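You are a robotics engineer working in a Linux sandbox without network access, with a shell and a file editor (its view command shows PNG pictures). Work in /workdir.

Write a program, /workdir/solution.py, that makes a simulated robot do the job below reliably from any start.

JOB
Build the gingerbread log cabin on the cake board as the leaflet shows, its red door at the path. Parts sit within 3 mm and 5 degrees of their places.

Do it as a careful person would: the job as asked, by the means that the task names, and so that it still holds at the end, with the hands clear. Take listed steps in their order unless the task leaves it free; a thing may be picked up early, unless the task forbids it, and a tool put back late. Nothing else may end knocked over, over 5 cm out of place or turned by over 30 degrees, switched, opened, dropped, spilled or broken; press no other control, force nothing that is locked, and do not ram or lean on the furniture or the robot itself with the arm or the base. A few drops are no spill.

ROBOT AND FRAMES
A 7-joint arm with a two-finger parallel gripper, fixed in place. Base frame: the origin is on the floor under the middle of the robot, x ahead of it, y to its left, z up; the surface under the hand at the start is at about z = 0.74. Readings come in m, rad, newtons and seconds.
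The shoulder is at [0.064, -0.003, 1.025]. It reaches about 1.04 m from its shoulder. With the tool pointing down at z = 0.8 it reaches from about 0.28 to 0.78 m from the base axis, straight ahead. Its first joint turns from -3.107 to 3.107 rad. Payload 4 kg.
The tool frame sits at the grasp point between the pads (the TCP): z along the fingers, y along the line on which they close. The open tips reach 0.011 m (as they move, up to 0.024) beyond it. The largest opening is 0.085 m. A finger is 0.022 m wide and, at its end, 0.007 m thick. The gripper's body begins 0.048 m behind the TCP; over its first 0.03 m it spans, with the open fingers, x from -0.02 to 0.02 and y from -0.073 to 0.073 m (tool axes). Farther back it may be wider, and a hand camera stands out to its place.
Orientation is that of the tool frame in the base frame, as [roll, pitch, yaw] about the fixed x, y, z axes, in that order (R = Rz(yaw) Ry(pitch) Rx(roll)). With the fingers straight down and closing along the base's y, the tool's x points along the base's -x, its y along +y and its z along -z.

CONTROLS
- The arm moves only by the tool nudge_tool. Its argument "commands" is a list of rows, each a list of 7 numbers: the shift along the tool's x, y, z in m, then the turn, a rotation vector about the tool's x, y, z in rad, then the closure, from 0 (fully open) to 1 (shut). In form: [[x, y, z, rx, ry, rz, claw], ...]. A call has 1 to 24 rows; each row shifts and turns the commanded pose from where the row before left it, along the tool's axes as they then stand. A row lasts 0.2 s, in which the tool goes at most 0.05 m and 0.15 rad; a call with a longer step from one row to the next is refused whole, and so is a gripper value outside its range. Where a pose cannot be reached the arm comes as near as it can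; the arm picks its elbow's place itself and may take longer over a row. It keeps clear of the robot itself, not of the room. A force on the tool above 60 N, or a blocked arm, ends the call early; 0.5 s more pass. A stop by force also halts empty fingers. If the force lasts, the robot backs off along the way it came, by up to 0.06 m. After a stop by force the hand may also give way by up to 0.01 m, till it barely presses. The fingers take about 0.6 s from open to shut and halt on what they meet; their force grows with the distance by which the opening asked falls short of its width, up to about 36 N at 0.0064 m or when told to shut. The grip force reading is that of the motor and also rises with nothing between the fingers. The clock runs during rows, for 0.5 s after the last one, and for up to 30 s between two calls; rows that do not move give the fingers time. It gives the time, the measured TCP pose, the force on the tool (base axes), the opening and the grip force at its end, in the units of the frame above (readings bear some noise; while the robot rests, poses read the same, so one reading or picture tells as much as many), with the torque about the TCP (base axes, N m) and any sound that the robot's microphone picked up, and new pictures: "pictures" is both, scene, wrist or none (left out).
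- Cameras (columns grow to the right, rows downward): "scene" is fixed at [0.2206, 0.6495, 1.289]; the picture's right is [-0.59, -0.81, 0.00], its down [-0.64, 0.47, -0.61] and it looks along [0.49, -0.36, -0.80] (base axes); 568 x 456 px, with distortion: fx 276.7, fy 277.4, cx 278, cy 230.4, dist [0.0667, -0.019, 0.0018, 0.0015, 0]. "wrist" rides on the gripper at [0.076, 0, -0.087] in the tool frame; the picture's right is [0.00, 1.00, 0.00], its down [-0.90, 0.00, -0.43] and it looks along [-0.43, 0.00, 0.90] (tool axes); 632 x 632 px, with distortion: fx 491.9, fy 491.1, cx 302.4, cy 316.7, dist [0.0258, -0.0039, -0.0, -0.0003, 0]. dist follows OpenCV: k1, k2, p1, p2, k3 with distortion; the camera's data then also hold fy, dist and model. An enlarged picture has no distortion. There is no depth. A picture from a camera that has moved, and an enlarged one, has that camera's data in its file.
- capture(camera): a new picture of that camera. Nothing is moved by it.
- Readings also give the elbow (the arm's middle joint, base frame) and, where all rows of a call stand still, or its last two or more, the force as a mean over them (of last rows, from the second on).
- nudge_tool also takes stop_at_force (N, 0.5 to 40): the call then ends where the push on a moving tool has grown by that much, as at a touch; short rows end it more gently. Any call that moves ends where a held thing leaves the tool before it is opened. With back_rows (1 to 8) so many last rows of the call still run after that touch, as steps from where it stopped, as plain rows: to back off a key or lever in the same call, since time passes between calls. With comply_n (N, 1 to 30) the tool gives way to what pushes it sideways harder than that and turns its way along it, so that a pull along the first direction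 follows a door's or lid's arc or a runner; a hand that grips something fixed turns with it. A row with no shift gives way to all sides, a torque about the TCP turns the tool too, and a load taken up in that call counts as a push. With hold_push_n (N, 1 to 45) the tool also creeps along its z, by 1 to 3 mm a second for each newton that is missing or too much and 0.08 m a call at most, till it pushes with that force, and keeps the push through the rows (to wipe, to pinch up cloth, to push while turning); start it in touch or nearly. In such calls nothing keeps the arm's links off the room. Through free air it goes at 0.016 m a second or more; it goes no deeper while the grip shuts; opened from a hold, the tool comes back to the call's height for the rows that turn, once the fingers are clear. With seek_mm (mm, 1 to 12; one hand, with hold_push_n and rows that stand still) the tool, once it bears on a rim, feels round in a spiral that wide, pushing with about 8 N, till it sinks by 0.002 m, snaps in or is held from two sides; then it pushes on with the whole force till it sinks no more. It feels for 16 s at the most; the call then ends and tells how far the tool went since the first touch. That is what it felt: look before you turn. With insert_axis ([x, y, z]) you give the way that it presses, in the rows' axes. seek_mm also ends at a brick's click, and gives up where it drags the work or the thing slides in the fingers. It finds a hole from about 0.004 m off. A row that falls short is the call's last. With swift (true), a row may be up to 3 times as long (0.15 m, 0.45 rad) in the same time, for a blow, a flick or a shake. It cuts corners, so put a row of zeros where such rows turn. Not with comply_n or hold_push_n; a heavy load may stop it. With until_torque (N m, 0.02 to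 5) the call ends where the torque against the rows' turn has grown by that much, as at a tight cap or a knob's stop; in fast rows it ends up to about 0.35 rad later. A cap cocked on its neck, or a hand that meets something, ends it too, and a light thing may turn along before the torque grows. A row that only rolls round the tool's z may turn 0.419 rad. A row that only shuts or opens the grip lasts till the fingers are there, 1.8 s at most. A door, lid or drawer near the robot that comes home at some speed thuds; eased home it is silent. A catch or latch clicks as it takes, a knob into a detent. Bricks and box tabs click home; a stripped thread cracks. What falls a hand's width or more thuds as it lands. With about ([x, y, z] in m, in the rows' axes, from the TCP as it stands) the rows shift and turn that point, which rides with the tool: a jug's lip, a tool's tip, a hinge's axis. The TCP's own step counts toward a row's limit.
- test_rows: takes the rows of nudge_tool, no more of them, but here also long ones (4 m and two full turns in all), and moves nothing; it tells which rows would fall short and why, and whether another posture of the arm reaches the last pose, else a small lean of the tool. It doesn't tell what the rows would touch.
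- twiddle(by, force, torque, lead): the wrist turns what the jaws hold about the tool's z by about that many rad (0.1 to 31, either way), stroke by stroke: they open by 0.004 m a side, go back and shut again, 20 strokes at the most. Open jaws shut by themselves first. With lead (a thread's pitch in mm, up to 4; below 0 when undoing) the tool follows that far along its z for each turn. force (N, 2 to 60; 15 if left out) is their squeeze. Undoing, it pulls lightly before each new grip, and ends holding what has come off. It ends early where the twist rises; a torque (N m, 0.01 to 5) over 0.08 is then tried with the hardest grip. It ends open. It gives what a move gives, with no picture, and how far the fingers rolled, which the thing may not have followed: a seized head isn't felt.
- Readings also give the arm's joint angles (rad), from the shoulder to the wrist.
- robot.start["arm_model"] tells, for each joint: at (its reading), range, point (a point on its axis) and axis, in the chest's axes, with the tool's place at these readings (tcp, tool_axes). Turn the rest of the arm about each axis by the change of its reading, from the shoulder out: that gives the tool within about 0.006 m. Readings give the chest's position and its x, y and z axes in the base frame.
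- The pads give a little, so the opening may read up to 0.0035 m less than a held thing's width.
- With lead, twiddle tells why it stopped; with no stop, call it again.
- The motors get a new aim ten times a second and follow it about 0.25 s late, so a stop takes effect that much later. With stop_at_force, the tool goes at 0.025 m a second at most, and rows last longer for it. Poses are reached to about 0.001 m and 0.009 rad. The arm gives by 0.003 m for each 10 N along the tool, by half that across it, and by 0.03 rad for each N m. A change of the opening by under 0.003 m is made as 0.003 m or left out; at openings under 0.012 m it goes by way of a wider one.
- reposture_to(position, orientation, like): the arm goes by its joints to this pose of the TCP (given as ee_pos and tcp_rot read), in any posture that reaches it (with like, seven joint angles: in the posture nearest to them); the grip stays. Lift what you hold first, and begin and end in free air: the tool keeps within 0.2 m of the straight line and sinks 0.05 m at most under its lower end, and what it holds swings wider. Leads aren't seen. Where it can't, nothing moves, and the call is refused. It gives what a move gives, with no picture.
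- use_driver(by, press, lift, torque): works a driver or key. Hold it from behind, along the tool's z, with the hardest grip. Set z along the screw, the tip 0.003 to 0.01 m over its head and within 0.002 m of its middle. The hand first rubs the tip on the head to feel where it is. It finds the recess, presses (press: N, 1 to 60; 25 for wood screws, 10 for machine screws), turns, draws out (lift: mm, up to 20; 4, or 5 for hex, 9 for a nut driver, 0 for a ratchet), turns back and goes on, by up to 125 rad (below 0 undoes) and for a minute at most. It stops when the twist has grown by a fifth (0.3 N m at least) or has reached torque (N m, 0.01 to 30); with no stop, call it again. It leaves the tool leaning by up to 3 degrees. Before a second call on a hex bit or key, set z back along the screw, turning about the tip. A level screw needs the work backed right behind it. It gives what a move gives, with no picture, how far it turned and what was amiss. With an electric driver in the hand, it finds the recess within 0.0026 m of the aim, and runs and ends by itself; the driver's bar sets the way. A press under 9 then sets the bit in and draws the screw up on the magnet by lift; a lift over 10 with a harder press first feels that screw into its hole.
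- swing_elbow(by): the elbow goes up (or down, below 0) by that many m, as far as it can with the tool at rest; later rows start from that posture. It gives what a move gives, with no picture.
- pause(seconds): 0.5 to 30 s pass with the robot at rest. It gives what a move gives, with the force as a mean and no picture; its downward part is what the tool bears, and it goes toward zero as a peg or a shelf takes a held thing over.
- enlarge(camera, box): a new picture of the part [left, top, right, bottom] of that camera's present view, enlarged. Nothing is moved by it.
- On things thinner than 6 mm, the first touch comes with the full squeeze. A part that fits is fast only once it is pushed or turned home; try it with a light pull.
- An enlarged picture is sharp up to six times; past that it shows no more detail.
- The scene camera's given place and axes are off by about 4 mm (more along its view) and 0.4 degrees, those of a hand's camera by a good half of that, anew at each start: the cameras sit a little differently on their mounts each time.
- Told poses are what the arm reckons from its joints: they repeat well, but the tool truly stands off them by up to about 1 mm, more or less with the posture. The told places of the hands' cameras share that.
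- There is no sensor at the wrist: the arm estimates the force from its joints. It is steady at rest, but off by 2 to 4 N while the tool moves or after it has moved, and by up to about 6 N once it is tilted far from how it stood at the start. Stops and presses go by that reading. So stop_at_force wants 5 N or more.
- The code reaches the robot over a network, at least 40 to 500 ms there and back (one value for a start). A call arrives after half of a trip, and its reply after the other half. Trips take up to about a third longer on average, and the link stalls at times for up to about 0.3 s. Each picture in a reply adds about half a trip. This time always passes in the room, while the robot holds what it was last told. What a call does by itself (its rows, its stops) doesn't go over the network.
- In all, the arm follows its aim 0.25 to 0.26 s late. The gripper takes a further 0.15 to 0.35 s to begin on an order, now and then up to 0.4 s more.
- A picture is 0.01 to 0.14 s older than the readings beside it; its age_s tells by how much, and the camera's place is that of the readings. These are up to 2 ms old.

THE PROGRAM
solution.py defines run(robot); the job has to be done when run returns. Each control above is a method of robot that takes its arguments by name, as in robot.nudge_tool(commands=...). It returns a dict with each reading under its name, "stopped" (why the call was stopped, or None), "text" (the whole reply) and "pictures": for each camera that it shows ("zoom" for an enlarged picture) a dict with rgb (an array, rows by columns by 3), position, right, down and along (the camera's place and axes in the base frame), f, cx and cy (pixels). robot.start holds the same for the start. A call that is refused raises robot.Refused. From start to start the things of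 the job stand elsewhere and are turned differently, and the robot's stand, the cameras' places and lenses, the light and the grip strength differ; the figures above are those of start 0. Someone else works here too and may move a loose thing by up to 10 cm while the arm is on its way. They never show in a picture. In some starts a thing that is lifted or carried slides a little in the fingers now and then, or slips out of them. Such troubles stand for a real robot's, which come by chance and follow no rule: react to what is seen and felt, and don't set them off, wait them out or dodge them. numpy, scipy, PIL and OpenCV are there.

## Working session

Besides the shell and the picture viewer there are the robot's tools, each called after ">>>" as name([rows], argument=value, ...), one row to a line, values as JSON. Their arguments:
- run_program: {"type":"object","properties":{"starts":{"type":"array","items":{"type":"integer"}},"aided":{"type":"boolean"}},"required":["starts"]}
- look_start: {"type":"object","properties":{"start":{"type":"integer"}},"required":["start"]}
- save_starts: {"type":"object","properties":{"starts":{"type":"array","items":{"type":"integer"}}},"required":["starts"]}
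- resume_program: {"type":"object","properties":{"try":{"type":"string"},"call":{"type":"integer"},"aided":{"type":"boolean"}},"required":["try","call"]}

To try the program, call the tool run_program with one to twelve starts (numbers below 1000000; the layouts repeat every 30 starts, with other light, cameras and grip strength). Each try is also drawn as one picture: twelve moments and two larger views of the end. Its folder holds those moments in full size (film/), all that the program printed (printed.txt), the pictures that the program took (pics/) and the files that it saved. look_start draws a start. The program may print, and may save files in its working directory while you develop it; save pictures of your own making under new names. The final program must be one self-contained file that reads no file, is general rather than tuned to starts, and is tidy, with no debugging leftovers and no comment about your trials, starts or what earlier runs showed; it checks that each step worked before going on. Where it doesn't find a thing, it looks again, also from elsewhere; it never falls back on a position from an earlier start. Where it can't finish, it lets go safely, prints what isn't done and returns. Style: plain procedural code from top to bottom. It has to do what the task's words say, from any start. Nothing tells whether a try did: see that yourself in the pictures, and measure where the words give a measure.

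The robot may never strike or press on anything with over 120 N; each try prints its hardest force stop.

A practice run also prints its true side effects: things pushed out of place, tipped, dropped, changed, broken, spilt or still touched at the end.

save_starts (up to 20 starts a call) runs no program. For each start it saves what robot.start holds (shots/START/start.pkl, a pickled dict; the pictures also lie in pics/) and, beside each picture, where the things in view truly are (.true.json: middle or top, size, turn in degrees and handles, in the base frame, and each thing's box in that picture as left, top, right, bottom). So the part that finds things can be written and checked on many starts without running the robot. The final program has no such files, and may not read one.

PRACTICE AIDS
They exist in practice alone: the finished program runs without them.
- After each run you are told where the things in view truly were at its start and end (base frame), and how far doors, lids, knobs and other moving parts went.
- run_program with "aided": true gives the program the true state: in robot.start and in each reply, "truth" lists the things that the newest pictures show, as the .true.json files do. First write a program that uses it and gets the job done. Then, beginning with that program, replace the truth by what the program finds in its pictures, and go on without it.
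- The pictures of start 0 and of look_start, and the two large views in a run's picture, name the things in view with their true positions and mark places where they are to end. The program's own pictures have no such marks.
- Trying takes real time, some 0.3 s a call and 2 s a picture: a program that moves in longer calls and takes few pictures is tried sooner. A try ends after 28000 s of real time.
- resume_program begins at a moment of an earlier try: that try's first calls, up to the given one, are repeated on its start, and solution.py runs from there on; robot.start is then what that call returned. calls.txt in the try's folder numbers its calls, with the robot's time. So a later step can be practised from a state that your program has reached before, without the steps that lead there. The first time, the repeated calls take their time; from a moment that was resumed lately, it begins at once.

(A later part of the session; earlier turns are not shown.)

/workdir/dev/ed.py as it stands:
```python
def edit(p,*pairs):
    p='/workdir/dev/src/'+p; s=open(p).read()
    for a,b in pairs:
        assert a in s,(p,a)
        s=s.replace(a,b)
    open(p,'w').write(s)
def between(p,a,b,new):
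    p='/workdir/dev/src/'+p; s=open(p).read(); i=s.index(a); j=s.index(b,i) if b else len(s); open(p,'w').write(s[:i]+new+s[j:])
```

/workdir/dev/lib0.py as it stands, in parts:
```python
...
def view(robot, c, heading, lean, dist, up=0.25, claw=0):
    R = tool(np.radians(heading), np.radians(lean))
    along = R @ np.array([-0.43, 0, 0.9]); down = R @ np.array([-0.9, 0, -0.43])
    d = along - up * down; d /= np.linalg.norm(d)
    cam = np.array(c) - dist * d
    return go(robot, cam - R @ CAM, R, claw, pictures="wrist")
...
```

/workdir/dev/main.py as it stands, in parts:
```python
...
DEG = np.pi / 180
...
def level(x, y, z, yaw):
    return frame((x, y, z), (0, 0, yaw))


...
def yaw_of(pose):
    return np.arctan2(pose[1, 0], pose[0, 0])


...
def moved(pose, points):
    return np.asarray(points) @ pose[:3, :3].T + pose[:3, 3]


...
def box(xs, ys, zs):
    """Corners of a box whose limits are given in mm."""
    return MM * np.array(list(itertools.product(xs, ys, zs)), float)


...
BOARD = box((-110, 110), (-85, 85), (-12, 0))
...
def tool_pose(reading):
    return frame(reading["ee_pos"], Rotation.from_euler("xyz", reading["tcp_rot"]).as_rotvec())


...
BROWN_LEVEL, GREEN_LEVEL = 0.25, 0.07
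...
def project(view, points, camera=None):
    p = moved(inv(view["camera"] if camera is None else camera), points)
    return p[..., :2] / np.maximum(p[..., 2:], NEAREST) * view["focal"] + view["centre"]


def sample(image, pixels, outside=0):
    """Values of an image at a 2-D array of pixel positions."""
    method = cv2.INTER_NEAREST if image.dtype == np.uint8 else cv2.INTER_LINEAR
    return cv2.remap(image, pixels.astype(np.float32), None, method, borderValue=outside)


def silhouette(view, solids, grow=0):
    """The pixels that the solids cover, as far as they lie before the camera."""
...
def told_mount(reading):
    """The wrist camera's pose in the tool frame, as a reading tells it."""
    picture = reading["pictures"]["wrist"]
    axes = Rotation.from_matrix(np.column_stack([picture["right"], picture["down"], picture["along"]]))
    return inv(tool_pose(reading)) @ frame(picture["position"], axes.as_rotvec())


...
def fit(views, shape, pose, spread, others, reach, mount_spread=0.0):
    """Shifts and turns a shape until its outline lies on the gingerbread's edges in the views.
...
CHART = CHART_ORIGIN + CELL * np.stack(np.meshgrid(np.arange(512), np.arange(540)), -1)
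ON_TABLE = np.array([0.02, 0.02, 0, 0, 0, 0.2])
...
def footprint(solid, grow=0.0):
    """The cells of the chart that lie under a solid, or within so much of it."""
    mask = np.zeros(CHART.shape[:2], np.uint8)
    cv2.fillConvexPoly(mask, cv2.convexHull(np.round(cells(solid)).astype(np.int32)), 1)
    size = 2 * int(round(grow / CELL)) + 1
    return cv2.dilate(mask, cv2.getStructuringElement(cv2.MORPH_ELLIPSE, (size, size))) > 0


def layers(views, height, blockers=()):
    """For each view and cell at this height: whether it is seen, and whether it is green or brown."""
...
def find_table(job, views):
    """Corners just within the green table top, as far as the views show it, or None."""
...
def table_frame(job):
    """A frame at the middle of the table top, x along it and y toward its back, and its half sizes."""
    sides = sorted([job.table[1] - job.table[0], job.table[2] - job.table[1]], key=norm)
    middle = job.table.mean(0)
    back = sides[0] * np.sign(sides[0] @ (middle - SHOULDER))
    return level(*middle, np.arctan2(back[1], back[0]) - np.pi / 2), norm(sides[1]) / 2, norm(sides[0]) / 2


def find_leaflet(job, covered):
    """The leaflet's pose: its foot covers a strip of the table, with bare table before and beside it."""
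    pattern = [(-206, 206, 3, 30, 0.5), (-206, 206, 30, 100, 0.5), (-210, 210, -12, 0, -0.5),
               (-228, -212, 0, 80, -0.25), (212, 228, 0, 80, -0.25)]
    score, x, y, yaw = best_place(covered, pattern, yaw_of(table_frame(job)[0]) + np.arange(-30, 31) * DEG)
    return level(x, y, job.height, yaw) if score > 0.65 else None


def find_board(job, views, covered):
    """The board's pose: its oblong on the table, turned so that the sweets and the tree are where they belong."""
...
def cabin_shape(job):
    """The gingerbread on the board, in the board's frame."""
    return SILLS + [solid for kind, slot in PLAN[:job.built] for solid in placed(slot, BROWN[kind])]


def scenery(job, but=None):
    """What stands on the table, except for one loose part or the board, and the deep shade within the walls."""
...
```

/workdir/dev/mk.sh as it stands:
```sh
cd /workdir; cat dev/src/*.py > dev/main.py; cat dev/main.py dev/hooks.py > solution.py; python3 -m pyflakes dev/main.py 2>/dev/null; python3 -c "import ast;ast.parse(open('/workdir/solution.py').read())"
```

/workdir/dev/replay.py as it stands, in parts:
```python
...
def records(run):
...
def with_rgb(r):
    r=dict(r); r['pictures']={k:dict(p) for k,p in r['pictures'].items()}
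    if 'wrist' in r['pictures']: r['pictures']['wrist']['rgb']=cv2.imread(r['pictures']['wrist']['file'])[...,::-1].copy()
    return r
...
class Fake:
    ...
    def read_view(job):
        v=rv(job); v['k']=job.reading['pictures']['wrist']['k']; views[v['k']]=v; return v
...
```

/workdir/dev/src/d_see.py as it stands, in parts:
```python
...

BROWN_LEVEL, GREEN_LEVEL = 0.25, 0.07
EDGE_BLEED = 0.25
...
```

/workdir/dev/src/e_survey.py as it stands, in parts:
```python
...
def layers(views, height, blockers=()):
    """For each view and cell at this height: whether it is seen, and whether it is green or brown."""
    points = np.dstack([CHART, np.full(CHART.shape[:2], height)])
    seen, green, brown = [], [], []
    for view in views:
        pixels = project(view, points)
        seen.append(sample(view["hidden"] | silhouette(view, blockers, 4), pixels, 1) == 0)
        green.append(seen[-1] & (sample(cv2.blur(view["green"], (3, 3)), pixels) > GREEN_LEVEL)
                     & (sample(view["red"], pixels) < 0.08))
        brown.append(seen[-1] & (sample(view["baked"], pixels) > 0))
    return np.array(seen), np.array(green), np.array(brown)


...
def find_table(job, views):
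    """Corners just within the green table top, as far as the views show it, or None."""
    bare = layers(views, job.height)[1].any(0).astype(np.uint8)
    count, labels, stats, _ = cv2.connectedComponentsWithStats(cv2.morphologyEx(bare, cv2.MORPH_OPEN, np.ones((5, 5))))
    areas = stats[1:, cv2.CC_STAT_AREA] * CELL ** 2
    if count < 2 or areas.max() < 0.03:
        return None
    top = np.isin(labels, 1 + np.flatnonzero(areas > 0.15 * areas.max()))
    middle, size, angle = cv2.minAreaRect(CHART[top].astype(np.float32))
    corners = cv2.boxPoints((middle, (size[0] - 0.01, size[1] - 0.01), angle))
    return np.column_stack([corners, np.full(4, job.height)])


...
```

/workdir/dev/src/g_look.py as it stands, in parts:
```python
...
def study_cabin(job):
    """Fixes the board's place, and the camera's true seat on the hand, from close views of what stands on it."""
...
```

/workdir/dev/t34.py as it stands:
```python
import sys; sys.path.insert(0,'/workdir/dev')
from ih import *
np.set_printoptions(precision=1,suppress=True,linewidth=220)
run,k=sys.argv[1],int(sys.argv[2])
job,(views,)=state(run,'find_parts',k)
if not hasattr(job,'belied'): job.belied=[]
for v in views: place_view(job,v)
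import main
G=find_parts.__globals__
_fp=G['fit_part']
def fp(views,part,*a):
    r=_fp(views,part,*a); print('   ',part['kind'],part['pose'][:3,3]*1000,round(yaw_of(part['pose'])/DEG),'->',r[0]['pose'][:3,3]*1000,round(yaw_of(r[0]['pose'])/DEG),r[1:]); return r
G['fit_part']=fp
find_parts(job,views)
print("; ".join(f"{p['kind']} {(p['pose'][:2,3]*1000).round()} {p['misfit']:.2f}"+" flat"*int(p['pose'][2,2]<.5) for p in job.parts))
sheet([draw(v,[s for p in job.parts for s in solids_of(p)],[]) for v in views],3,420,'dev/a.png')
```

View /workdir/dev/a.png

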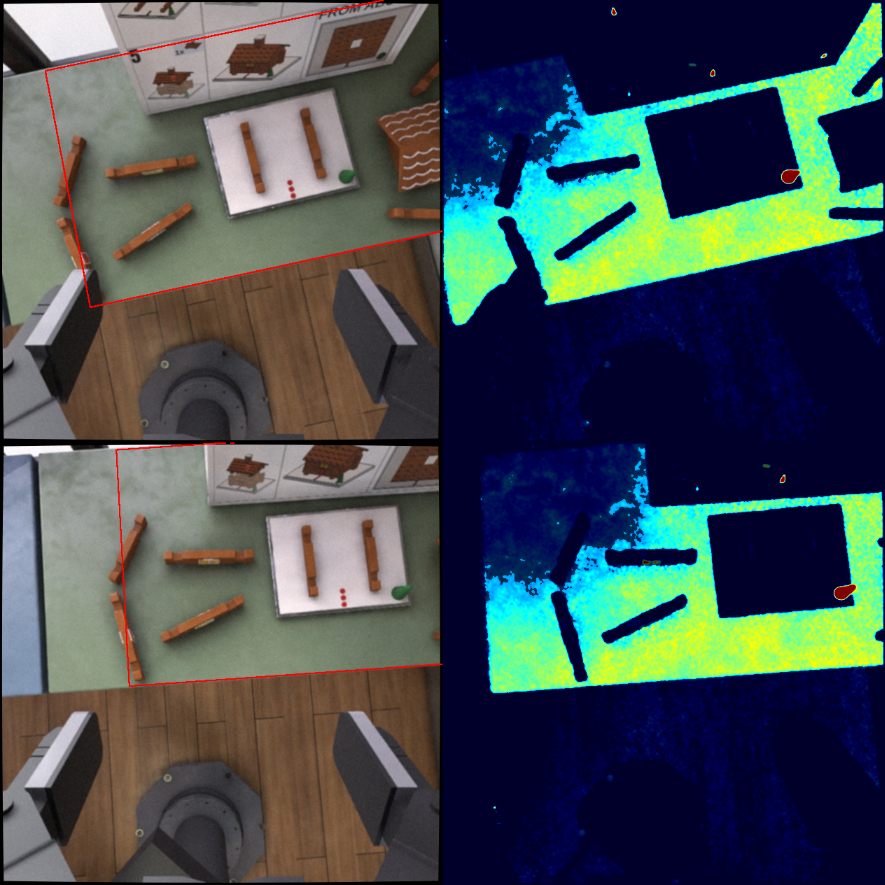

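```bash
cd /workdir; cat dev/replay.py; ls shots | tr '\n' ' '; ls runs | tr '\n' ' ' | fold -w 200
```

```text
"""python3 dev/replay.py RUN [pictures to show]: replays the run with the present code, drawing each agreement check"""
import sys,os; sys.path.insert(0,'/workdir/dev')
from off import *
import pickle
def records(run):
    out=[]; f=open(f'{run}/rec.pkl','rb')
    while True:
        try: out.append(pickle.load(f))
        except EOFError: break
    files=sorted(glob.glob(f'{run}/pics/*_wrist.png')); k=0
    for name,kw,r in out:
        if 'wrist' in r['pictures']: r['pictures']['wrist']['file']=files[k]; r['pictures']['wrist']['k']=k; k+=1
    return out
def with_rgb(r):
    r=dict(r); r['pictures']={k:dict(p) for k,p in r['pictures'].items()}
    if 'wrist' in r['pictures']: r['pictures']['wrist']['rgb']=cv2.imread(r['pictures']['wrist']['file'])[...,::-1].copy()
    return r
class End(BaseException): pass
class Fake:
    Refused=ValueError
    def __init__(s,run,stop=10**9): s.rec=records(run); s.start=with_rgb(s.rec[0][2]); s.i=0; s.stop=stop
    def __getattr__(s,name):
        def call(**kw):
            s.i+=1
            if s.i>=len(s.rec) or s.i>s.stop: raise End()
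            if s.rec[s.i][0]!=name or kw.get('pictures')!=s.rec[s.i][1].get('pictures'): print('DIVERGED at',s.i); raise End()
            return with_rgb(s.rec[s.i][2])
        return call
def replay(run,show=(),stop=10**9,src=None):
    G={'_REPLAY':1,'_LOGNAME':'/workdir/dev/replay.log','__name__':'x'}
    exec(compile(open(src).read() if src else open('/workdir/dev/main.py').read()+open('/workdir/dev/hooks.py').read(),'solution','exec'),G)
    ims={}; views={}; rv=G['read_view']; ag=G['agreement']; G['CHECKS']=[]
    def read_view(job):
        v=rv(job); v['k']=job.reading['pictures']['wrist']['k']; views[v['k']]=v; return v
    def agreement(vs,solids,others,*a):
        r=ag(vs,solids,others,*a); G['CHECKS'].append((sys._getframe(1).f_code.co_name,[v['k'] for v in vs],solids,list(others),r))
        for v in vs:
            if v['k'] in show and r[0]>0.3*r[1] : ims[v['k']]=draw(v,solids,others,ims.get(v['k']))
        return r
    G['read_view'],G['agreement']=read_view,agreement
    try: G['run'](Fake(run,stop))
    except End: pass
    except RuntimeError as e: print('raised',e)
    G['VIEWS']=views
    if show: sheet([ims.get(k,views[k]['rgb'][...,::-1].astype(np.uint8)) for k in show if k in views],min(len(show),3 if len(show)>4 else 2),632 if len(show)<=4 else 520,'/workdir/dev/a.png')
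    return G
if __name__=='__main__':
    run=sys.argv[1]; show=[int(a) for a in sys.argv[2:] if a!='own']
    rec=records(run); stop=max([i for i,r in enumerate(rec) if r[2]['pictures'].get('wrist',{}).get('k') in show] or [10**9])
    replay(run,show,stop,f'{run}/solution.py' if 'own' in sys.argv else None)
0 1 10 11 12 13 14 15 16 17 18 19 2 3 4 5 6 7 8 9 002_start1 003_start0 004_start0 005_start0 006_start0 007_start0 007_start1 007_start2 007_start3 007_start4 007_start5 007_start6 007_start7 007_start8 007_start9 008_start0 009_start0 010_start0 01
1_start0 012_start0 012_start1 012_start2 012_start5 013_start0 013_start1 013_start2 013_start5 014_start0 014_start1 014_start2 014_start5 014_start6 014_start8 015_start0 015_start1 015_start10 015
_start11 015_start12 015_start13 015_start14 015_start3 015_start4 015_start5 015_start7 015_start9 016_start15 016_start16 016_start17 016_start34 016_start41 016_start43 017_start15 017_start17 017_
start18 017_start19 017_start34 017_start4 017_start41 017_start43 018_start30 018_start31 018_start32 018_start33 018_start35 018_start36 018_start37 018_start38 019_start38 020_start38 021_start38 0
22_start38 023_start38 024_start38 025_start39 025_start40 025_start42 025_start44 025_start45 025_start46 025_start47 025_start48 026_start39 026_start40 026_start42 026_start44 026_start45 026_start
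46 026_start47 026_start48 027_start60 027_start61 027_start62 027_start63 027_start65 027_start66 027_start67 027_start68 
```

```bash
cd /workdir; cat > dev/t37.py <<'EOF'
"""colour margins on the first sweep of each run"""
import sys,re; sys.path.insert(0,'/workdir/dev')
from replay import *
def sweep(run):
    rec=records(run); job=types.SimpleNamespace(mount=told_mount(with_rgb(rec[0][2])),calibrated=False,height=.74,table=None); views=[]
    for i,(name,kw,r) in enumerate(rec[1:25],1):
        if 'wrist' in r['pictures'] and rec[i-1][0]=='reposture_to':
            job.reading=with_rgb(r); job.tool=tool_pose(r); views.append(read_view(job))
        elif 'wrist' in r['pictures']: break
    l=[x for x in open(f'{run}/log.txt') if 'study' in x][0]
    n=[float(x) for x in re.findall(r'-?\d+\.\d*',l.split('board')[1])]
    job.board=level(n[0]/1e3,n[1]/1e3,n[2]/1e3,n[5]*DEG)
    return job,views
if __name__=='__main__':
  seen_=set()
  for run in sys.argv[1:]:
    s=run.split('start')[1]
    if s in seen_: continue
    seen_.add(s)
    try: job,views=sweep(run)
    except Exception as e: print(run,e); continue
    job.table=find_table(job,views); T,a,b=table_frame(job)
    W=[];R=[];B=[]
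    for v in views:
        m=(silhouette(v,[moved(job.board,box((-100,100),(62,78),(0,))),moved(job.board,box((-35,35),(-35,35),(0,)))])&(1-v['hidden']))>0
        W.append(cv2.blur(v['green'],(3,3))[m]); R.append(v['red'][m]); B.append(v['rgb'][m].mean(1))
    W=np.concatenate(W);R=np.concatenate(R);B=np.concatenate(B)
    pts=np.dstack([CHART,np.full(CHART.shape[:2],.74)])
    g=np.max([np.where(sample(v['hidden'],project(v,pts),1)==0,sample(cv2.blur(v['green'],(5,5)),project(v,pts)),-1) for v in views],0)
    tb=footprint(job.table)&(g>GREEN_LEVEL)
    corner=footprint(moved(T,box((-a*1e3+10,-a*1e3+90),(b*1e3-110,b*1e3-10),(0,))))
    print(run[5:],len(views),f"table {a*2e3:.0f}x{b*2e3:.0f} yaw {yaw_of(T)/DEG:.1f} green {np.median(g[tb]):.3f} corner {np.median(g[corner]):.3f} | board green {np.median(W):.3f} p99 {np.percentile(W,99):.3f} red {np.median(R):.3f} bright {np.median(B):.0f}")
EOF
python3 dev/t37.py runs/027_* runs/026_* runs/018_* runs/017_* runs/016_* runs/015_* runs/014_*
```

```text
027_start60 5 table 974x406 yaw -45.0 green 0.154 corner 0.078 | board green -0.019 p99 -0.008 red -0.005 bright 205
027_start61 6 table 974x404 yaw -45.0 green 0.131 corner 0.053 | board green -0.041 p99 -0.007 red 0.059 bright 224
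027_start62 6 table 972x404 yaw -45.0 green 0.151 corner 0.073 | board green -0.025 p99 -0.016 red 0.045 bright 196
027_start63 4 table 845x402 yaw -45.0 green 0.139 corner 0.038 | board green -0.045 p99 -0.035 red 0.065 bright 181
027_start65 6 table 972x404 yaw -45.0 green 0.148 corner 0.074 | board green -0.022 p99 -0.012 red 0.007 bright 208
027_start66 5 table 970x408 yaw -45.0 green 0.142 corner 0.064 | board green -0.034 p99 -0.002 red 0.038 bright 185
027_start67 4 table 972x399 yaw -45.0 green 0.136 corner 0.040 | board green -0.032 p99 0.000 red 0.052 bright 213
027_start68 5 table 974x402 yaw -44.8 green 0.149 corner 0.075 | board green -0.028 p99 -0.023 red 0.038 bright 171
026_start39 5 table 970x406 yaw -45.0 green 0.141 corner 0.058 | board green -0.032 p99 -0.001 red 0.042 bright 216
026_start40 5 table 974x404 yaw -45.0 green 0.137 corner 0.061 | board green -0.036 p99 -0.029 red 0.030 bright 189
026_start42 5 table 972x406 yaw -45.0 green 0.142 corner 0.067 | board green -0.027 p99 0.001 red 0.039 bright 238
026_start44 4 table 969x405 yaw -44.7 green 0.160 corner 0.076 | board green -0.008 p99 0.098 red 0.005 bright 215
026_start45 5 table 972x406 yaw -45.0 green 0.148 corner 0.071 | board green -0.026 p99 -0.013 red 0.033 bright 204
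026_start46 4 table 972x399 yaw -44.7 green 0.122 corner 0.025 | board green -0.050 p99 -0.041 red 0.075 bright 191
026_start47 6 table 970x404 yaw -45.0 green 0.149 corner 0.072 | board green -0.027 p99 -0.018 red 0.015 bright 198
026_start48 6 table 976x408 yaw -45.0 green 0.145 corner 0.066 | board green -0.028 p99 0.001 red 0.019 bright 222
018_start30 5 table 976x409 yaw -44.6 green 0.145 corner 0.064 | board green -0.030 p99 -0.020 red 0.021 bright 187
018_start31 6 table 969x398 yaw -44.8 green 0.134 corner 0.058 | board green -0.040 p99 -0.034 red 0.057 bright 209
018_start32 5 table 974x404 yaw -45.0 green 0.125 corner 0.044 | board green -0.050 p99 -0.039 red 0.086 bright 192
018_start33 5 table 974x403 yaw -44.7 green 0.143 corner 0.050 | board green -0.034 p99 -0.028 red 0.033 bright 182
018_start35 6 table 981x407 yaw -44.8 green 0.141 corner 0.065 | board green -0.033 p99 -0.025 red 0.023 bright 202
018_start36 5 table 972x402 yaw -45.0 green 0.145 corner 0.070 | board green -0.027 p99 -0.019 red 0.044 bright 192
018_start37 4 table 968x399 yaw -45.0 green 0.129 corner 0.031 | board green -0.036 p99 0.001 red 0.030 bright 237
018_start38 5 table 975x402 yaw -44.7 green 0.131 corner 0.055 | board green -0.043 p99 -0.035 red 0.070 bright 193
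017_start15 5 table 979x404 yaw -45.0 green 0.146 corner 0.074 | board green -0.024 p99 -0.018 red 0.029 bright 204
017_start17 6 table 968x402 yaw -45.0 green 0.138 corner 0.060 | board green -0.039 p99 -0.031 red 0.087 bright 190
017_start18 6 table 974x404 yaw -44.6 green 0.146 corner 0.071 | board green -0.026 p99 -0.013 red 0.023 bright 204
017_start19 6 table 970x404 yaw -45.0 green 0.140 corner 0.062 | board green -0.034 p99 -0.025 red 0.038 bright 208
017_start34 4 table 970x404 yaw -45.0 green 0.134 corner 0.039 | board green -0.038 p99 -0.024 red 0.099 bright 210
017_start4 4 table 974x406 yaw -45.0 green 0.141 corner 0.044 | board green -0.028 p99 0.003 red 0.002 bright 226
017_start41 5 table 976x411 yaw -44.8 green 0.132 corner 0.060 | board green -0.036 p99 0.001 red 0.022 bright 239
017_start43 4 table 968x399 yaw -45.0 green 0.120 corner 0.054 | board green -0.046 p99 0.001 red 0.034 bright 215
016_start16 1 table 804x354 yaw -37.0 green 0.131 corner 0.033 | board green -0.036 p99 -0.026 red 0.055 bright 203
015_start0 1 table 779x402 yaw -45.0 green 0.143 corner 0.056 | board green -0.026 p99 -0.005 red -0.047 bright 206
015_start1 1 table 770x401 yaw -44.6 green 0.145 corner 0.051 | board green -0.029 p99 -0.020 red 0.038 bright 195
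015_start10 1 table 779x405 yaw -44.4 green 0.130 corner 0.047 | board green -0.037 p99 0.001 red 0.043 bright 240
015_start11 1 table 756x385 yaw -42.3 green 0.136 corner 0.087 | board green -0.034 p99 -0.024 red 0.042 bright 195
015_start12 1 table 721x393 yaw -52.3 green 0.129 corner 0.059 | board green -0.033 p99 -0.022 red 0.024 bright 214
015_start13 1 table 722x371 yaw -49.2 green 0.126 corner 0.082 | board green -0.014 p99 0.002 red -0.001 bright 248
015_start14 1 table 726x370 yaw -50.6 green 0.140 corner 0.065 | board green -0.026 p99 -0.018 red 0.029 bright 186
015_start3 1 table 687x361 yaw -40.7 green 0.132 corner 0.049 | board green -0.036 p99 -0.026 red 0.030 bright 199
015_start5 1 table 752x368 yaw -39.9 green 0.132 corner 0.095 | board green -0.032 p99 0.006 red 0.069 bright 229
015_start7 1 table 775x397 yaw -45.0 green 0.135 corner 0.043 | board green -0.032 p99 -0.003 red 0.057 bright 199
015_start9 1 table 780x360 yaw -37.7 green 0.134 corner 0.089 | board green -0.037 p99 -0.026 red 0.031 bright 209
014_start2 1 table 696x363 yaw -38.1 green 0.137 corner 0.109 | board green -0.034 p99 -0.023 red 0.040 bright 203
014_start6 1 table 754x394 yaw -44.0 green 0.139 corner 0.087 | board green -0.029 p99 -0.022 red 0.007 bright 209
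014_start8 1 table 743x338 yaw -45.0 green 0.133 corner 0.078 | board green -0.005 p99 0.001 red 0.004 bright 254
```

```bash
cd /workdir; cat > dev/t38.py <<'EOF'
"""table, leaflet and board scores on the first sweep of each run, for some green levels"""
import sys,re; sys.path.insert(0,'/workdir/dev')
from t37 import *
G=find_table.__globals__; _bp=G['best_place']; S=[]
def bp(*a):
    r=_bp(*a); S.append(r[0]); return r
G['best_place']=bp
for run in sys.argv[2:]:
    job,views=sweep(run); true=job.board; out=[]
    tr=records(run)[0][2].get('truth'); lf=None
    for _,_,r in records(run)[:20]:
        t=r.get('truth') or []; t=t['things'] if isinstance(t,dict) else t
        lf=next((x for x in t if 'leaflet' in x['name']),lf)
    for lvl in eval(sys.argv[1]):
        G['GREEN_LEVEL']=lvl; S.clear()
        job.table=find_table(job,views); T,a,b=table_frame(job)
        covered = footprint(job.table) & ~layers(views, job.height)[1].any(0)
        job.leaflet=L=find_leaflet(job,covered); B=find_board(job,views,covered) if L is not None else None
        d=(moved(inv(L),lf['centre'])*1000)[:2].round() if L is not None else None
        out.append(f"{a*2e3:.0f}x{b*2e3:.0f} L{S[0]:.2f} {d} B{S[-1]:.2f} {norm((B-true)[:2,3])*1000 if B is not None else -1:.0f}")
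    print(run[5:],*out,sep=' | ')
EOF
(python3 dev/t38.py "(.07,.05,.035)" runs/027_* runs/026_* > /tmp/a.txt &  python3 dev/t38.py "(.07,.05,.035)" runs/018_* runs/017_* > /tmp/b.txt; wait); cat /tmp/a.txt /tmp/b.txt
```

```text
027_start60 | 974x406 L0.98 [-1. 60.] B0.96 2 | 976x410 L0.97 [ 1. 58.] B0.96 2 | 980x542 L0.96 [ 1. 58.] B0.95 2
027_start61 | 974x404 L0.98 [ 2. 54.] B0.97 4 | 974x406 L0.97 [ 2. 54.] B0.97 4 | 979x410 L0.97 [ 0. 52.] B0.96 4
027_start62 | 972x404 L0.97 [-1. 57.] B0.97 3 | 976x410 L0.96 [-1. 57.] B0.97 3 | 981x419 L0.96 [ 1. 55.] B0.97 3
027_start63 | 845x402 L0.88 [-2. 59.] B0.98 5 | 972x406 L0.96 [-2. 59.] B0.98 5 | 974x406 L0.97 [-4. 57.] B0.98 5
027_start65 | 972x404 L0.97 [-3. 58.] B0.97 5 | 974x410 L0.96 [-3. 58.] B0.97 5 | 980x422 L0.96 [-6. 56.] B0.97 5
027_start66 | 970x408 L0.97 [ 1. 60.] B0.95 2 | 970x410 L0.97 [ 2. 58.] B0.95 2 | 976x414 L0.97 [ 3. 58.] B0.94 2
027_start67 | 972x399 L0.92 [ 0. 56.] B0.97 5 | 974x404 L0.95 [ 0. 54.] B0.97 4 | 979x404 L0.96 [ 1. 54.] B0.97 4
027_start68 | 974x402 L0.98 [ 0. 59.] B0.97 4 | 974x406 L0.97 [ 1. 57.] B0.97 4 | 979x414 L0.96 [ 2. 57.] B0.97 4
026_start39 | 970x406 L0.98 [ 1. 61.] B0.96 3 | 974x408 L0.98 [ 3. 59.] B0.96 3 | 978x413 L0.97 [ 3. 59.] B0.95 3
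026_start40 | 974x404 L0.97 [ 1. 57.] B0.98 6 | 976x410 L0.96 [ 1. 53.] B0.98 6 | 983x413 L0.96 [ 4. 55.] B0.98 3
026_start42 | 972x406 L0.97 [-1. 58.] B0.96 5 | 972x410 L0.97 [-3. 56.] B0.96 5 | 976x416 L0.96 [-3. 56.] B0.96 5
026_start44 | 969x405 L0.97 [ 2. 64.] B0.94 5 | 975x411 L0.96 [ 2. 64.] B0.93 5 | 979x482 L0.94 [ 2. 64.] B0.92 5
026_start45 | 972x406 L0.97 [-3. 58.] B0.95 4 | 974x412 L0.97 [-5. 56.] B0.95 4 | 978x424 L0.96 [-6. 56.] B0.94 8
026_start46 | 972x399 L0.86 [ 0. 59.] B0.98 4 | 970x399 L0.96 [-0. 59.] B0.98 4 | 974x404 L0.97 [-0. 59.] B0.98 4
026_start47 | 970x404 L0.98 [ 2. 59.] B0.98 2 | 976x410 L0.97 [ 2. 59.] B0.98 2 | 979x416 L0.97 [ 3. 57.] B0.97 1
026_start48 | 976x408 L0.95 [-2. 52.] B0.97 4 | 983x416 L0.96 [-0. 50.] B0.97 4 | 985x425 L0.96 [-0. 50.] B0.97 4
018_start30 | 976x409 L0.98 [ 4. 56.] B0.97 5 | 976x416 L0.97 [ 2. 58.] B0.97 5 | 982x416 L0.97 [ 4. 56.] B0.96 5
018_start31 | 969x398 L0.97 [ 4. 61.] B0.98 2 | 973x402 L0.97 [ 3. 59.] B0.98 2 | 975x406 L0.96 [ 3. 59.] B0.98 4
018_start32 | 974x404 L0.97 [ 0. 55.] B0.97 7 | 974x404 L0.97 [ 0. 55.] B0.97 7 | 976x404 L0.98 [-1. 53.] B0.97 7
018_start33 | 974x403 L0.98 [ 5. 57.] B0.97 5 | 976x404 L0.97 [ 6. 57.] B0.97 5 | 979x409 L0.96 [ 7. 55.] B0.97 5
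018_start35 | 981x407 L0.98 [ 2. 53.] B0.96 4 | 985x414 L0.97 [ 2. 53.] B0.96 4 | 985x421 L0.96 [ 2. 53.] B0.96 4
018_start36 | 972x402 L0.98 [ 0. 60.] B0.97 2 | 976x410 L0.97 [ 2. 58.] B0.97 2 | 976x419 L0.97 [-2. 58.] B0.96 2
018_start37 | 968x399 L0.92 [ 0. 60.] B0.97 4 | 970x402 L0.98 [ 1. 58.] B0.98 4 | 974x404 L0.98 [ 1. 58.] B0.98 4
018_start38 | 975x402 L0.97 [ 2. 53.] B0.97 6 | 975x404 L0.97 [ 3. 53.] B0.97 6 | 982x405 L0.97 [ 3. 53.] B0.97 6
017_start15 | 979x404 L0.97 [ 2. 54.] B0.97 7 | 979x408 L0.97 [ 2. 54.] B0.97 7 | 983x423 L0.96 [ 2. 54.] B0.97 7
017_start17 | 968x402 L0.98 [ 1. 59.] B0.98 2 | 970x404 L0.97 [ 1. 59.] B0.98 4 | 974x408 L0.97 [ 3. 57.] B0.98 4
017_start18 | 974x404 L0.97 [ 5. 59.] B0.97 5 | 981x409 L0.97 [ 3. 57.] B0.97 3 | 982x414 L0.96 [ 7. 57.] B0.97 3
017_start19 | 970x404 L0.97 [ 4. 61.] B0.98 3 | 974x406 L0.97 [ 5. 57.] B0.97 3 | 982x408 L0.97 [ 2. 59.] B0.97 3
017_start34 | 970x404 L0.77 [ 3. 59.] B0.96 1 | 972x408 L0.87 [ 3. 59.] B0.96 2 | 974x408 L0.97 [ 5. 56.] B0.96 2
017_start4 | 974x406 L0.78 [ 3. 59.] B0.97 2 | 979x412 L0.87 [ 1. 57.] B0.97 2 | 979x431 L0.97 [ 1. 57.] B0.97 2
017_start41 | 976x411 L0.99 [ 0. 57.] B0.95 2 | 980x412 L0.98 [ 2. 54.] B0.94 2 | 980x417 L0.98 [ 2. 54.] B0.94 2
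017_start43 | 968x399 L0.80 [ 2. 60.] B0.97 2 | 970x404 L0.87 [-0. 58.] B0.97 2 | 972x404 L0.96 [-0. 58.] B0.97 2
```

```bash
cd /workdir; cat > /tmp/e1.py <<'EOF'
import sys; sys.path.insert(0,'/workdir/dev')
from ed import *
edit('d_see.py',('0.25, 0.07','0.25, 0.065'))
edit('e_survey.py',
('''    bare = layers(views, job.height)[1].any(0).astype(np.uint8)
    count, labels, stats, _ = cv2.connectedComponentsWithStats(cv2.morphologyEx(bare, cv2.MORPH_OPEN, np.ones((5, 5))))
''','''    bare = cv2.morphologyEx(layers(views, job.height)[1].any(0).astype(np.uint8), cv2.MORPH_OPEN, np.ones((5, 5)))
    count, labels, stats, _ = cv2.connectedComponentsWithStats(cv2.morphologyEx(bare, cv2.MORPH_CLOSE, np.ones((15, 15))))
'''))
EOF
python3 /tmp/e1.py; sh dev/mk.sh; (python3 dev/t38.py "(.09,.065,.05)" runs/027_* runs/026_* > /tmp/a.txt &  python3 dev/t38.py "(.09,.065,.05)" runs/018_* runs/017_* > /tmp/b.txt; wait); cat /tmp/a.txt /tmp/b.txt | sed 's/\[[^]]*\]//g'
```

```text
027_start60 | 968x402 L0.98  B0.97 2 | 974x406 L0.97  B0.96 2 | 976x508 L0.97  B0.96 2
027_start61 | 974x402 L0.97  B0.97 4 | 974x404 L0.98  B0.97 4 | 974x406 L0.97  B0.97 4
027_start62 | 970x404 L0.97  B0.97 3 | 974x404 L0.97  B0.97 3 | 976x410 L0.96  B0.97 3
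027_start63 | 964x399 L0.74  B0.97 5 | 968x402 L0.92  B0.98 5 | 972x406 L0.96  B0.98 5
027_start65 | 970x399 L0.97  B0.98 5 | 972x406 L0.97  B0.98 5 | 974x410 L0.96  B0.97 5
027_start66 | 966x406 L0.98  B0.96 2 | 970x408 L0.97  B0.95 2 | 970x410 L0.97  B0.95 2
027_start67 | 970x399 L0.82  B0.96 4 | 972x399 L0.93  B0.97 7 | 974x404 L0.95  B0.97 4
027_start68 | 970x399 L0.97  B0.97 4 | 972x404 L0.97  B0.97 4 | 974x446 L0.97  B0.97 4
026_start39 | 971x403 L0.98  B0.96 3 | 973x406 L0.98  B0.96 3 | 974x408 L0.98  B0.96 3
026_start40 | 972x404 L0.98  B0.97 4 | 978x405 L0.97  B0.98 6 | 976x410 L0.96  B0.98 6
026_start42 | 970x404 L0.98  B0.97 5 | 972x406 L0.97  B0.96 5 | 972x410 L0.97  B0.96 5
026_start44 | 965x403 L0.97  B0.94 7 | 969x465 L0.96  B0.94 5 | 973x487 L0.96  B0.93 5
026_start45 | 970x405 L0.98  B0.96 4 | 972x408 L0.97  B0.95 4 | 974x412 L0.97  B0.95 4
026_start46 | 966x395 L0.75  B0.97 4 | 972x399 L0.90  B0.98 4 | 970x399 L0.96  B0.98 4
026_start47 | 970x402 L0.98  B0.98 2 | 974x404 L0.97  B0.98 2 | 976x410 L0.97  B0.98 2
026_start48 | 974x404 L0.96  B0.97 4 | 979x410 L0.95  B0.97 4 | 983x416 L0.96  B0.97 4
018_start30 | 972x408 L0.98  B0.96 6 | 978x412 L0.98  B0.97 5 | 976x416 L0.97  B0.97 5
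018_start31 | 967x397 L0.96  B0.98 2 | 969x399 L0.97  B0.98 2 | 973x402 L0.97  B0.98 2
018_start32 | 970x399 L0.91  B0.97 7 | 974x404 L0.97  B0.97 7 | 974x404 L0.97  B0.97 7
018_start33 | 972x401 L0.93  B0.96 5 | 974x403 L0.98  B0.97 5 | 976x404 L0.97  B0.97 5
018_start35 | 976x404 L0.98  B0.96 4 | 981x407 L0.97  B0.96 4 | 985x414 L0.97  B0.96 4
018_start36 | 970x399 L0.98  B0.98 2 | 974x402 L0.98  B0.97 2 | 976x410 L0.97  B0.97 2
018_start37 | 966x397 L0.78  B0.97 4 | 968x399 L0.94  B0.98 4 | 970x402 L0.98  B0.98 4
018_start38 | 973x401 L0.96  B0.97 6 | 975x402 L0.97  B0.97 6 | 975x404 L0.97  B0.97 6
017_start15 | 972x402 L0.97  B0.97 5 | 979x404 L0.97  B0.97 7 | 979x440 L0.97  B0.97 7
017_start17 | 968x398 L0.98  B0.98 2 | 968x402 L0.98  B0.98 2 | 970x404 L0.97  B0.98 4
017_start18 | 971x404 L0.98  B0.97 5 | 976x406 L0.97  B0.97 5 | 979x461 L0.96  B0.97 3
017_start19 | 968x404 L0.97  B0.98 3 | 970x404 L0.96  B0.98 3 | 973x406 L0.97  B0.97 3
017_start34 | 968x402 L0.74  B0.96 1 | 970x406 L0.79  B0.96 1 | 972x408 L0.87  B0.96 2
017_start4 | 970x402 L0.76  B0.97 2 | 974x406 L0.79  B0.97 2 | 979x412 L0.87  B0.97 2
017_start41 | 974x408 L0.99  B0.95 2 | 976x411 L0.99  B0.95 2 | 980x412 L0.98  B0.94 2
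017_start43 | 966x399 L0.73  B0.97 2 | 968x399 L0.82  B0.97 2 | 970x404 L0.87  B0.97 2
```

```bash
cd /workdir; cat > /tmp/e1.py <<'EOF'
import sys; sys.path.insert(0,'/workdir/dev')
from ed import *
edit('d_see.py',('BROWN_LEVEL, GREEN_LEVEL = 0.25, 0.065','BROWN_LEVEL, GREEN_LEVEL, PALE_GREEN_LEVEL = 0.25, 0.08, 0.05'))
edit('e_survey.py',
('whether it is seen, and whether it is green or brown.','whether it is seen, how green it is and whether it is brown.'),
('''        green.append(seen[-1] & (sample(cv2.blur(view["green"], (3, 3)), pixels) > GREEN_LEVEL)
                     & (sample(view["red"], pixels) < 0.08))
''','''        green.append(seen[-1] * sample(cv2.blur(view["green"], (3, 3)) * (view["red"] < 0.08), pixels))
'''),
('''    bare = cv2.morphologyEx(layers(views, job.height)[1].any(0).astype(np.uint8), cv2.MORPH_OPEN, np.ones((5, 5)))
    count, labels, stats, _ = cv2.connectedComponentsWithStats(cv2.morphologyEx(bare, cv2.MORPH_CLOSE, np.ones((15, 15))))
''','''    bare = np.uint8(layers(views, job.height)[1].max(0) > GREEN_LEVEL)
    bare = cv2.morphologyEx(cv2.morphologyEx(bare, cv2.MORPH_OPEN, np.ones((5, 5))), cv2.MORPH_CLOSE, np.ones((15, 15)))
    count, labels, stats, _ = cv2.connectedComponentsWithStats(bare)
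'''))
edit('g_look.py',('~layers(views, job.height)[1].any(0)','(layers(views, job.height)[1].max(0) < PALE_GREEN_LEVEL)'))
s=open('/workdir/dev/t38.py').read().replace('~layers(views, job.height)[1].any(0)','(layers(views, job.height)[1].max(0) < PALE_GREEN_LEVEL)').replace("B{S[-1]:.2f}","B{S[-1]:.2f} c{covered[footprint(moved(true,BOARD))].mean():.3f}")
open('/workdir/dev/t38.py','w').write(s)
EOF
python3 /tmp/e1.py; sh dev/mk.sh; (python3 dev/t38.py "(.08,)" runs/027_* runs/026_* > /tmp/a.txt &  python3 dev/t38.py "(.08,)" runs/018_* runs/017_* > /tmp/b.txt; wait); cat /tmp/a.txt /tmp/b.txt | paste - -
```

```text
027_start60 | 970x402 L0.97 [ 1. 58.] B0.96 c0.922 2	027_start61 | 972x404 L0.97 [ 2. 54.] B0.97 c0.920 4
027_start62 | 970x404 L0.96 [-1. 57.] B0.97 c0.918 3	027_start63 | 966x399 L0.96 [-4. 57.] B0.98 c0.928 5
027_start65 | 971x404 L0.97 [-4. 58.] B0.97 c0.916 5	027_start66 | 973x406 L0.97 [ 3. 58.] B0.95 c0.888 2
027_start67 | 970x399 L0.95 [ 0. 54.] B0.97 c0.924 4	027_start68 | 970x399 L0.97 [-0. 55.] B0.97 c0.922 4
026_start39 | 975x403 L0.98 [ 3. 59.] B0.96 c0.922 3	026_start40 | 974x404 L0.96 [ 1. 53.] B0.98 c0.939 6
026_start42 | 970x406 L0.97 [-3. 56.] B0.96 c0.914 5	026_start44 | 966x405 L0.96 [ 6. 64.] B0.93 c0.875 5
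026_start45 | 972x405 L0.97 [-2. 56.] B0.95 c0.890 4	026_start46 | 968x397 L0.96 [-0. 59.] B0.98 c0.958 4
026_start47 | 970x404 L0.97 [ 2. 59.] B0.98 c0.938 2	026_start48 | 974x408 L0.96 [-0. 50.] B0.97 c0.923 4
018_start30 | 972x408 L0.98 [ 4. 56.] B0.97 c0.929 5	018_start31 | 968x397 L0.97 [ 5. 61.] B0.98 c0.954 2
018_start32 | 970x404 L0.97 [ 0. 55.] B0.97 c0.919 7	018_start33 | 973x402 L0.97 [ 6. 57.] B0.97 c0.917 5
018_start35 | 979x406 L0.97 [ 2. 53.] B0.96 c0.905 4	018_start36 | 972x399 L0.97 [ 2. 58.] B0.97 c0.919 2
018_start37 | 966x399 L0.98 [ 1. 58.] B0.98 c0.937 4	018_start38 | 972x402 L0.97 [ 2. 53.] B0.97 c0.915 6
017_start15 | 976x402 L0.97 [ 2. 54.] B0.97 c0.902 7	017_start17 | 968x399 L0.97 [ 1. 59.] B0.98 c0.942 4
017_start18 | 973x404 L0.97 [ 3. 57.] B0.97 c0.941 3	017_start19 | 968x404 L0.96 [ 3. 59.] B0.97 c0.938 3
017_start34 | 969x403 L0.88 [ 3. 59.] B0.96 c0.923 2	017_start4 | 972x402 L0.87 [ 1. 57.] B0.97 c0.936 2
017_start41 | 974x410 L0.98 [ 2. 54.] B0.94 c0.887 2	017_start43 | 968x399 L0.87 [-0. 58.] B0.97 c0.930 2
```

```bash
cd /workdir; cat > /tmp/e1.py <<'EOF'
import sys; sys.path.insert(0,'/workdir/dev')
from ed import *
between('g_look.py','    if not job.calibrated or covered','    close_views = study_cabin(job)','''    board = find_board(job, views, covered)
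    if board is None and not job.calibrated:
        raise RuntimeError("the cake board is not in sight")
    if board is not None and (not job.calibrated or np.abs(moved(board - job.board, BOARD)).max() > 0.01):
        job.board = board
        job.board = fit(views, cabin_shape(job), board, ON_TABLE, scenery(job, board), 0.012)[0]
''')
EOF
python3 /tmp/e1.py; sh dev/mk.sh; tail -22 dev/src/g_look.py; python3 dev/t34.py 027_start63 0 >/dev/null; python3 - <<'EOF'
import sys; sys.path.insert(0,'/workdir/dev')
from t37 import *
job,views=sweep('/workdir/runs/027_start63'); print(find_table(job,views))
EOF
```

```text
        raise RuntimeError("the long logs cannot be told apart")


def survey(job, height):
    """Finds the table, the leaflet, the board and the loose parts afresh."""
    job.opening = FULL_OPENING
    views = sweep_table(job, height)
    covered = footprint(job.table) & (layers(views, job.height)[1].max(0) < PALE_GREEN_LEVEL)
    leaflet = find_leaflet(job, covered)
    if leaflet is None:
        raise RuntimeError("the leaflet is not in sight")
    job.leaflet, job.parts = leaflet, []
    board = find_board(job, views, covered)
    if board is None and not job.calibrated:
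        raise RuntimeError("the cake board is not in sight")
    if board is not None and (not job.calibrated or np.abs(moved(board - job.board, BOARD)).max() > 0.01):
        job.board = board
        job.board = fit(views, cabin_shape(job), board, ON_TABLE, scenery(job, board), 0.012)[0]
    close_views = study_cabin(job)
    for view in views + close_views:
        place_view(job, view)
    list_parts(job, views, close_views)
[[ 0.2391  0.495   0.74  ]
 [ 0.922  -0.1879  0.74  ]
 [ 1.2044  0.0945  0.74  ]
 [ 0.5215  0.7774  0.74  ]]
```

```bash
cd /workdir; sh dev/mk.sh; grep -c FORCED solution.py; cat dev/final.py; cat dev/show.sh
```

```text
0
"""final.py runs... : offsets of the built parts from their places, from the last truth seen of each"""
import sys,pickle,numpy as np
np.set_printoptions(precision=1,suppress=True,linewidth=200)
for run in sys.argv[1:]:
    f=open(run+'/rec.pkl','rb'); T=[]
    try:
        while 1:
            n,k,r=pickle.load(f)
            if r.get('truth'): t=r['truth']; T.append(t['things'] if isinstance(t,dict) else t)
    except EOFError: pass
    if not T: continue
    B=[x for t in T for x in t if x['name']=='cake board'][-1]; a=np.radians(B['yaw']); R=np.array([[np.cos(a),np.sin(a)],[-np.sin(a),np.cos(a)]])
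    slots=[(0,36,766),(0,-36,766),(-50,0,780),(50,0,780),(0,36,794),(0,-36,794),(0,0,838)]; off=[None]*7
    for t in T[-4:]:
        for x in t:
            p=np.r_[R@(np.array(x['centre'][:2])-B['centre'][:2]),x['centre'][2]]*1000
            for i,s in enumerate(slots):
                if np.linalg.norm(p-s)<8 and x['name']!='cake board': off[i]=p-s
    if off[6] is None: print(run[5:],'no roof'); continue
    m=lambda i,j:np.mean([o for o in off[i:j] if o is not None],0)[:2]
    print(run[5:],'levels',m(0,2),m(2,4),m(4,6),off[6][:2],'max',round(max(np.linalg.norm(o) for o in off if o is not None),1))
# show.sh RUN [starts...] : short logs
r=$1; shift
[ $# = 0 ] && set -- $(ls -d /workdir/runs/${r}_start* | sed 's/.*start//' | sort -n)
for s in "$@"; do echo "--- $s"; grep -v "elbow\|changes\|picked\|cabin \[\|== next.*final\|lowered to -\?[0-2]\.\|joints\|study\|in hand\|  seated\|survey built 0\|STOPPED stopped in row [0-9]*: force" /workdir/runs/${r}_start$s/log.txt | cut -c1-${W:-150} | sed 's/ force \[.*//' | head -${N:-14}; done
```

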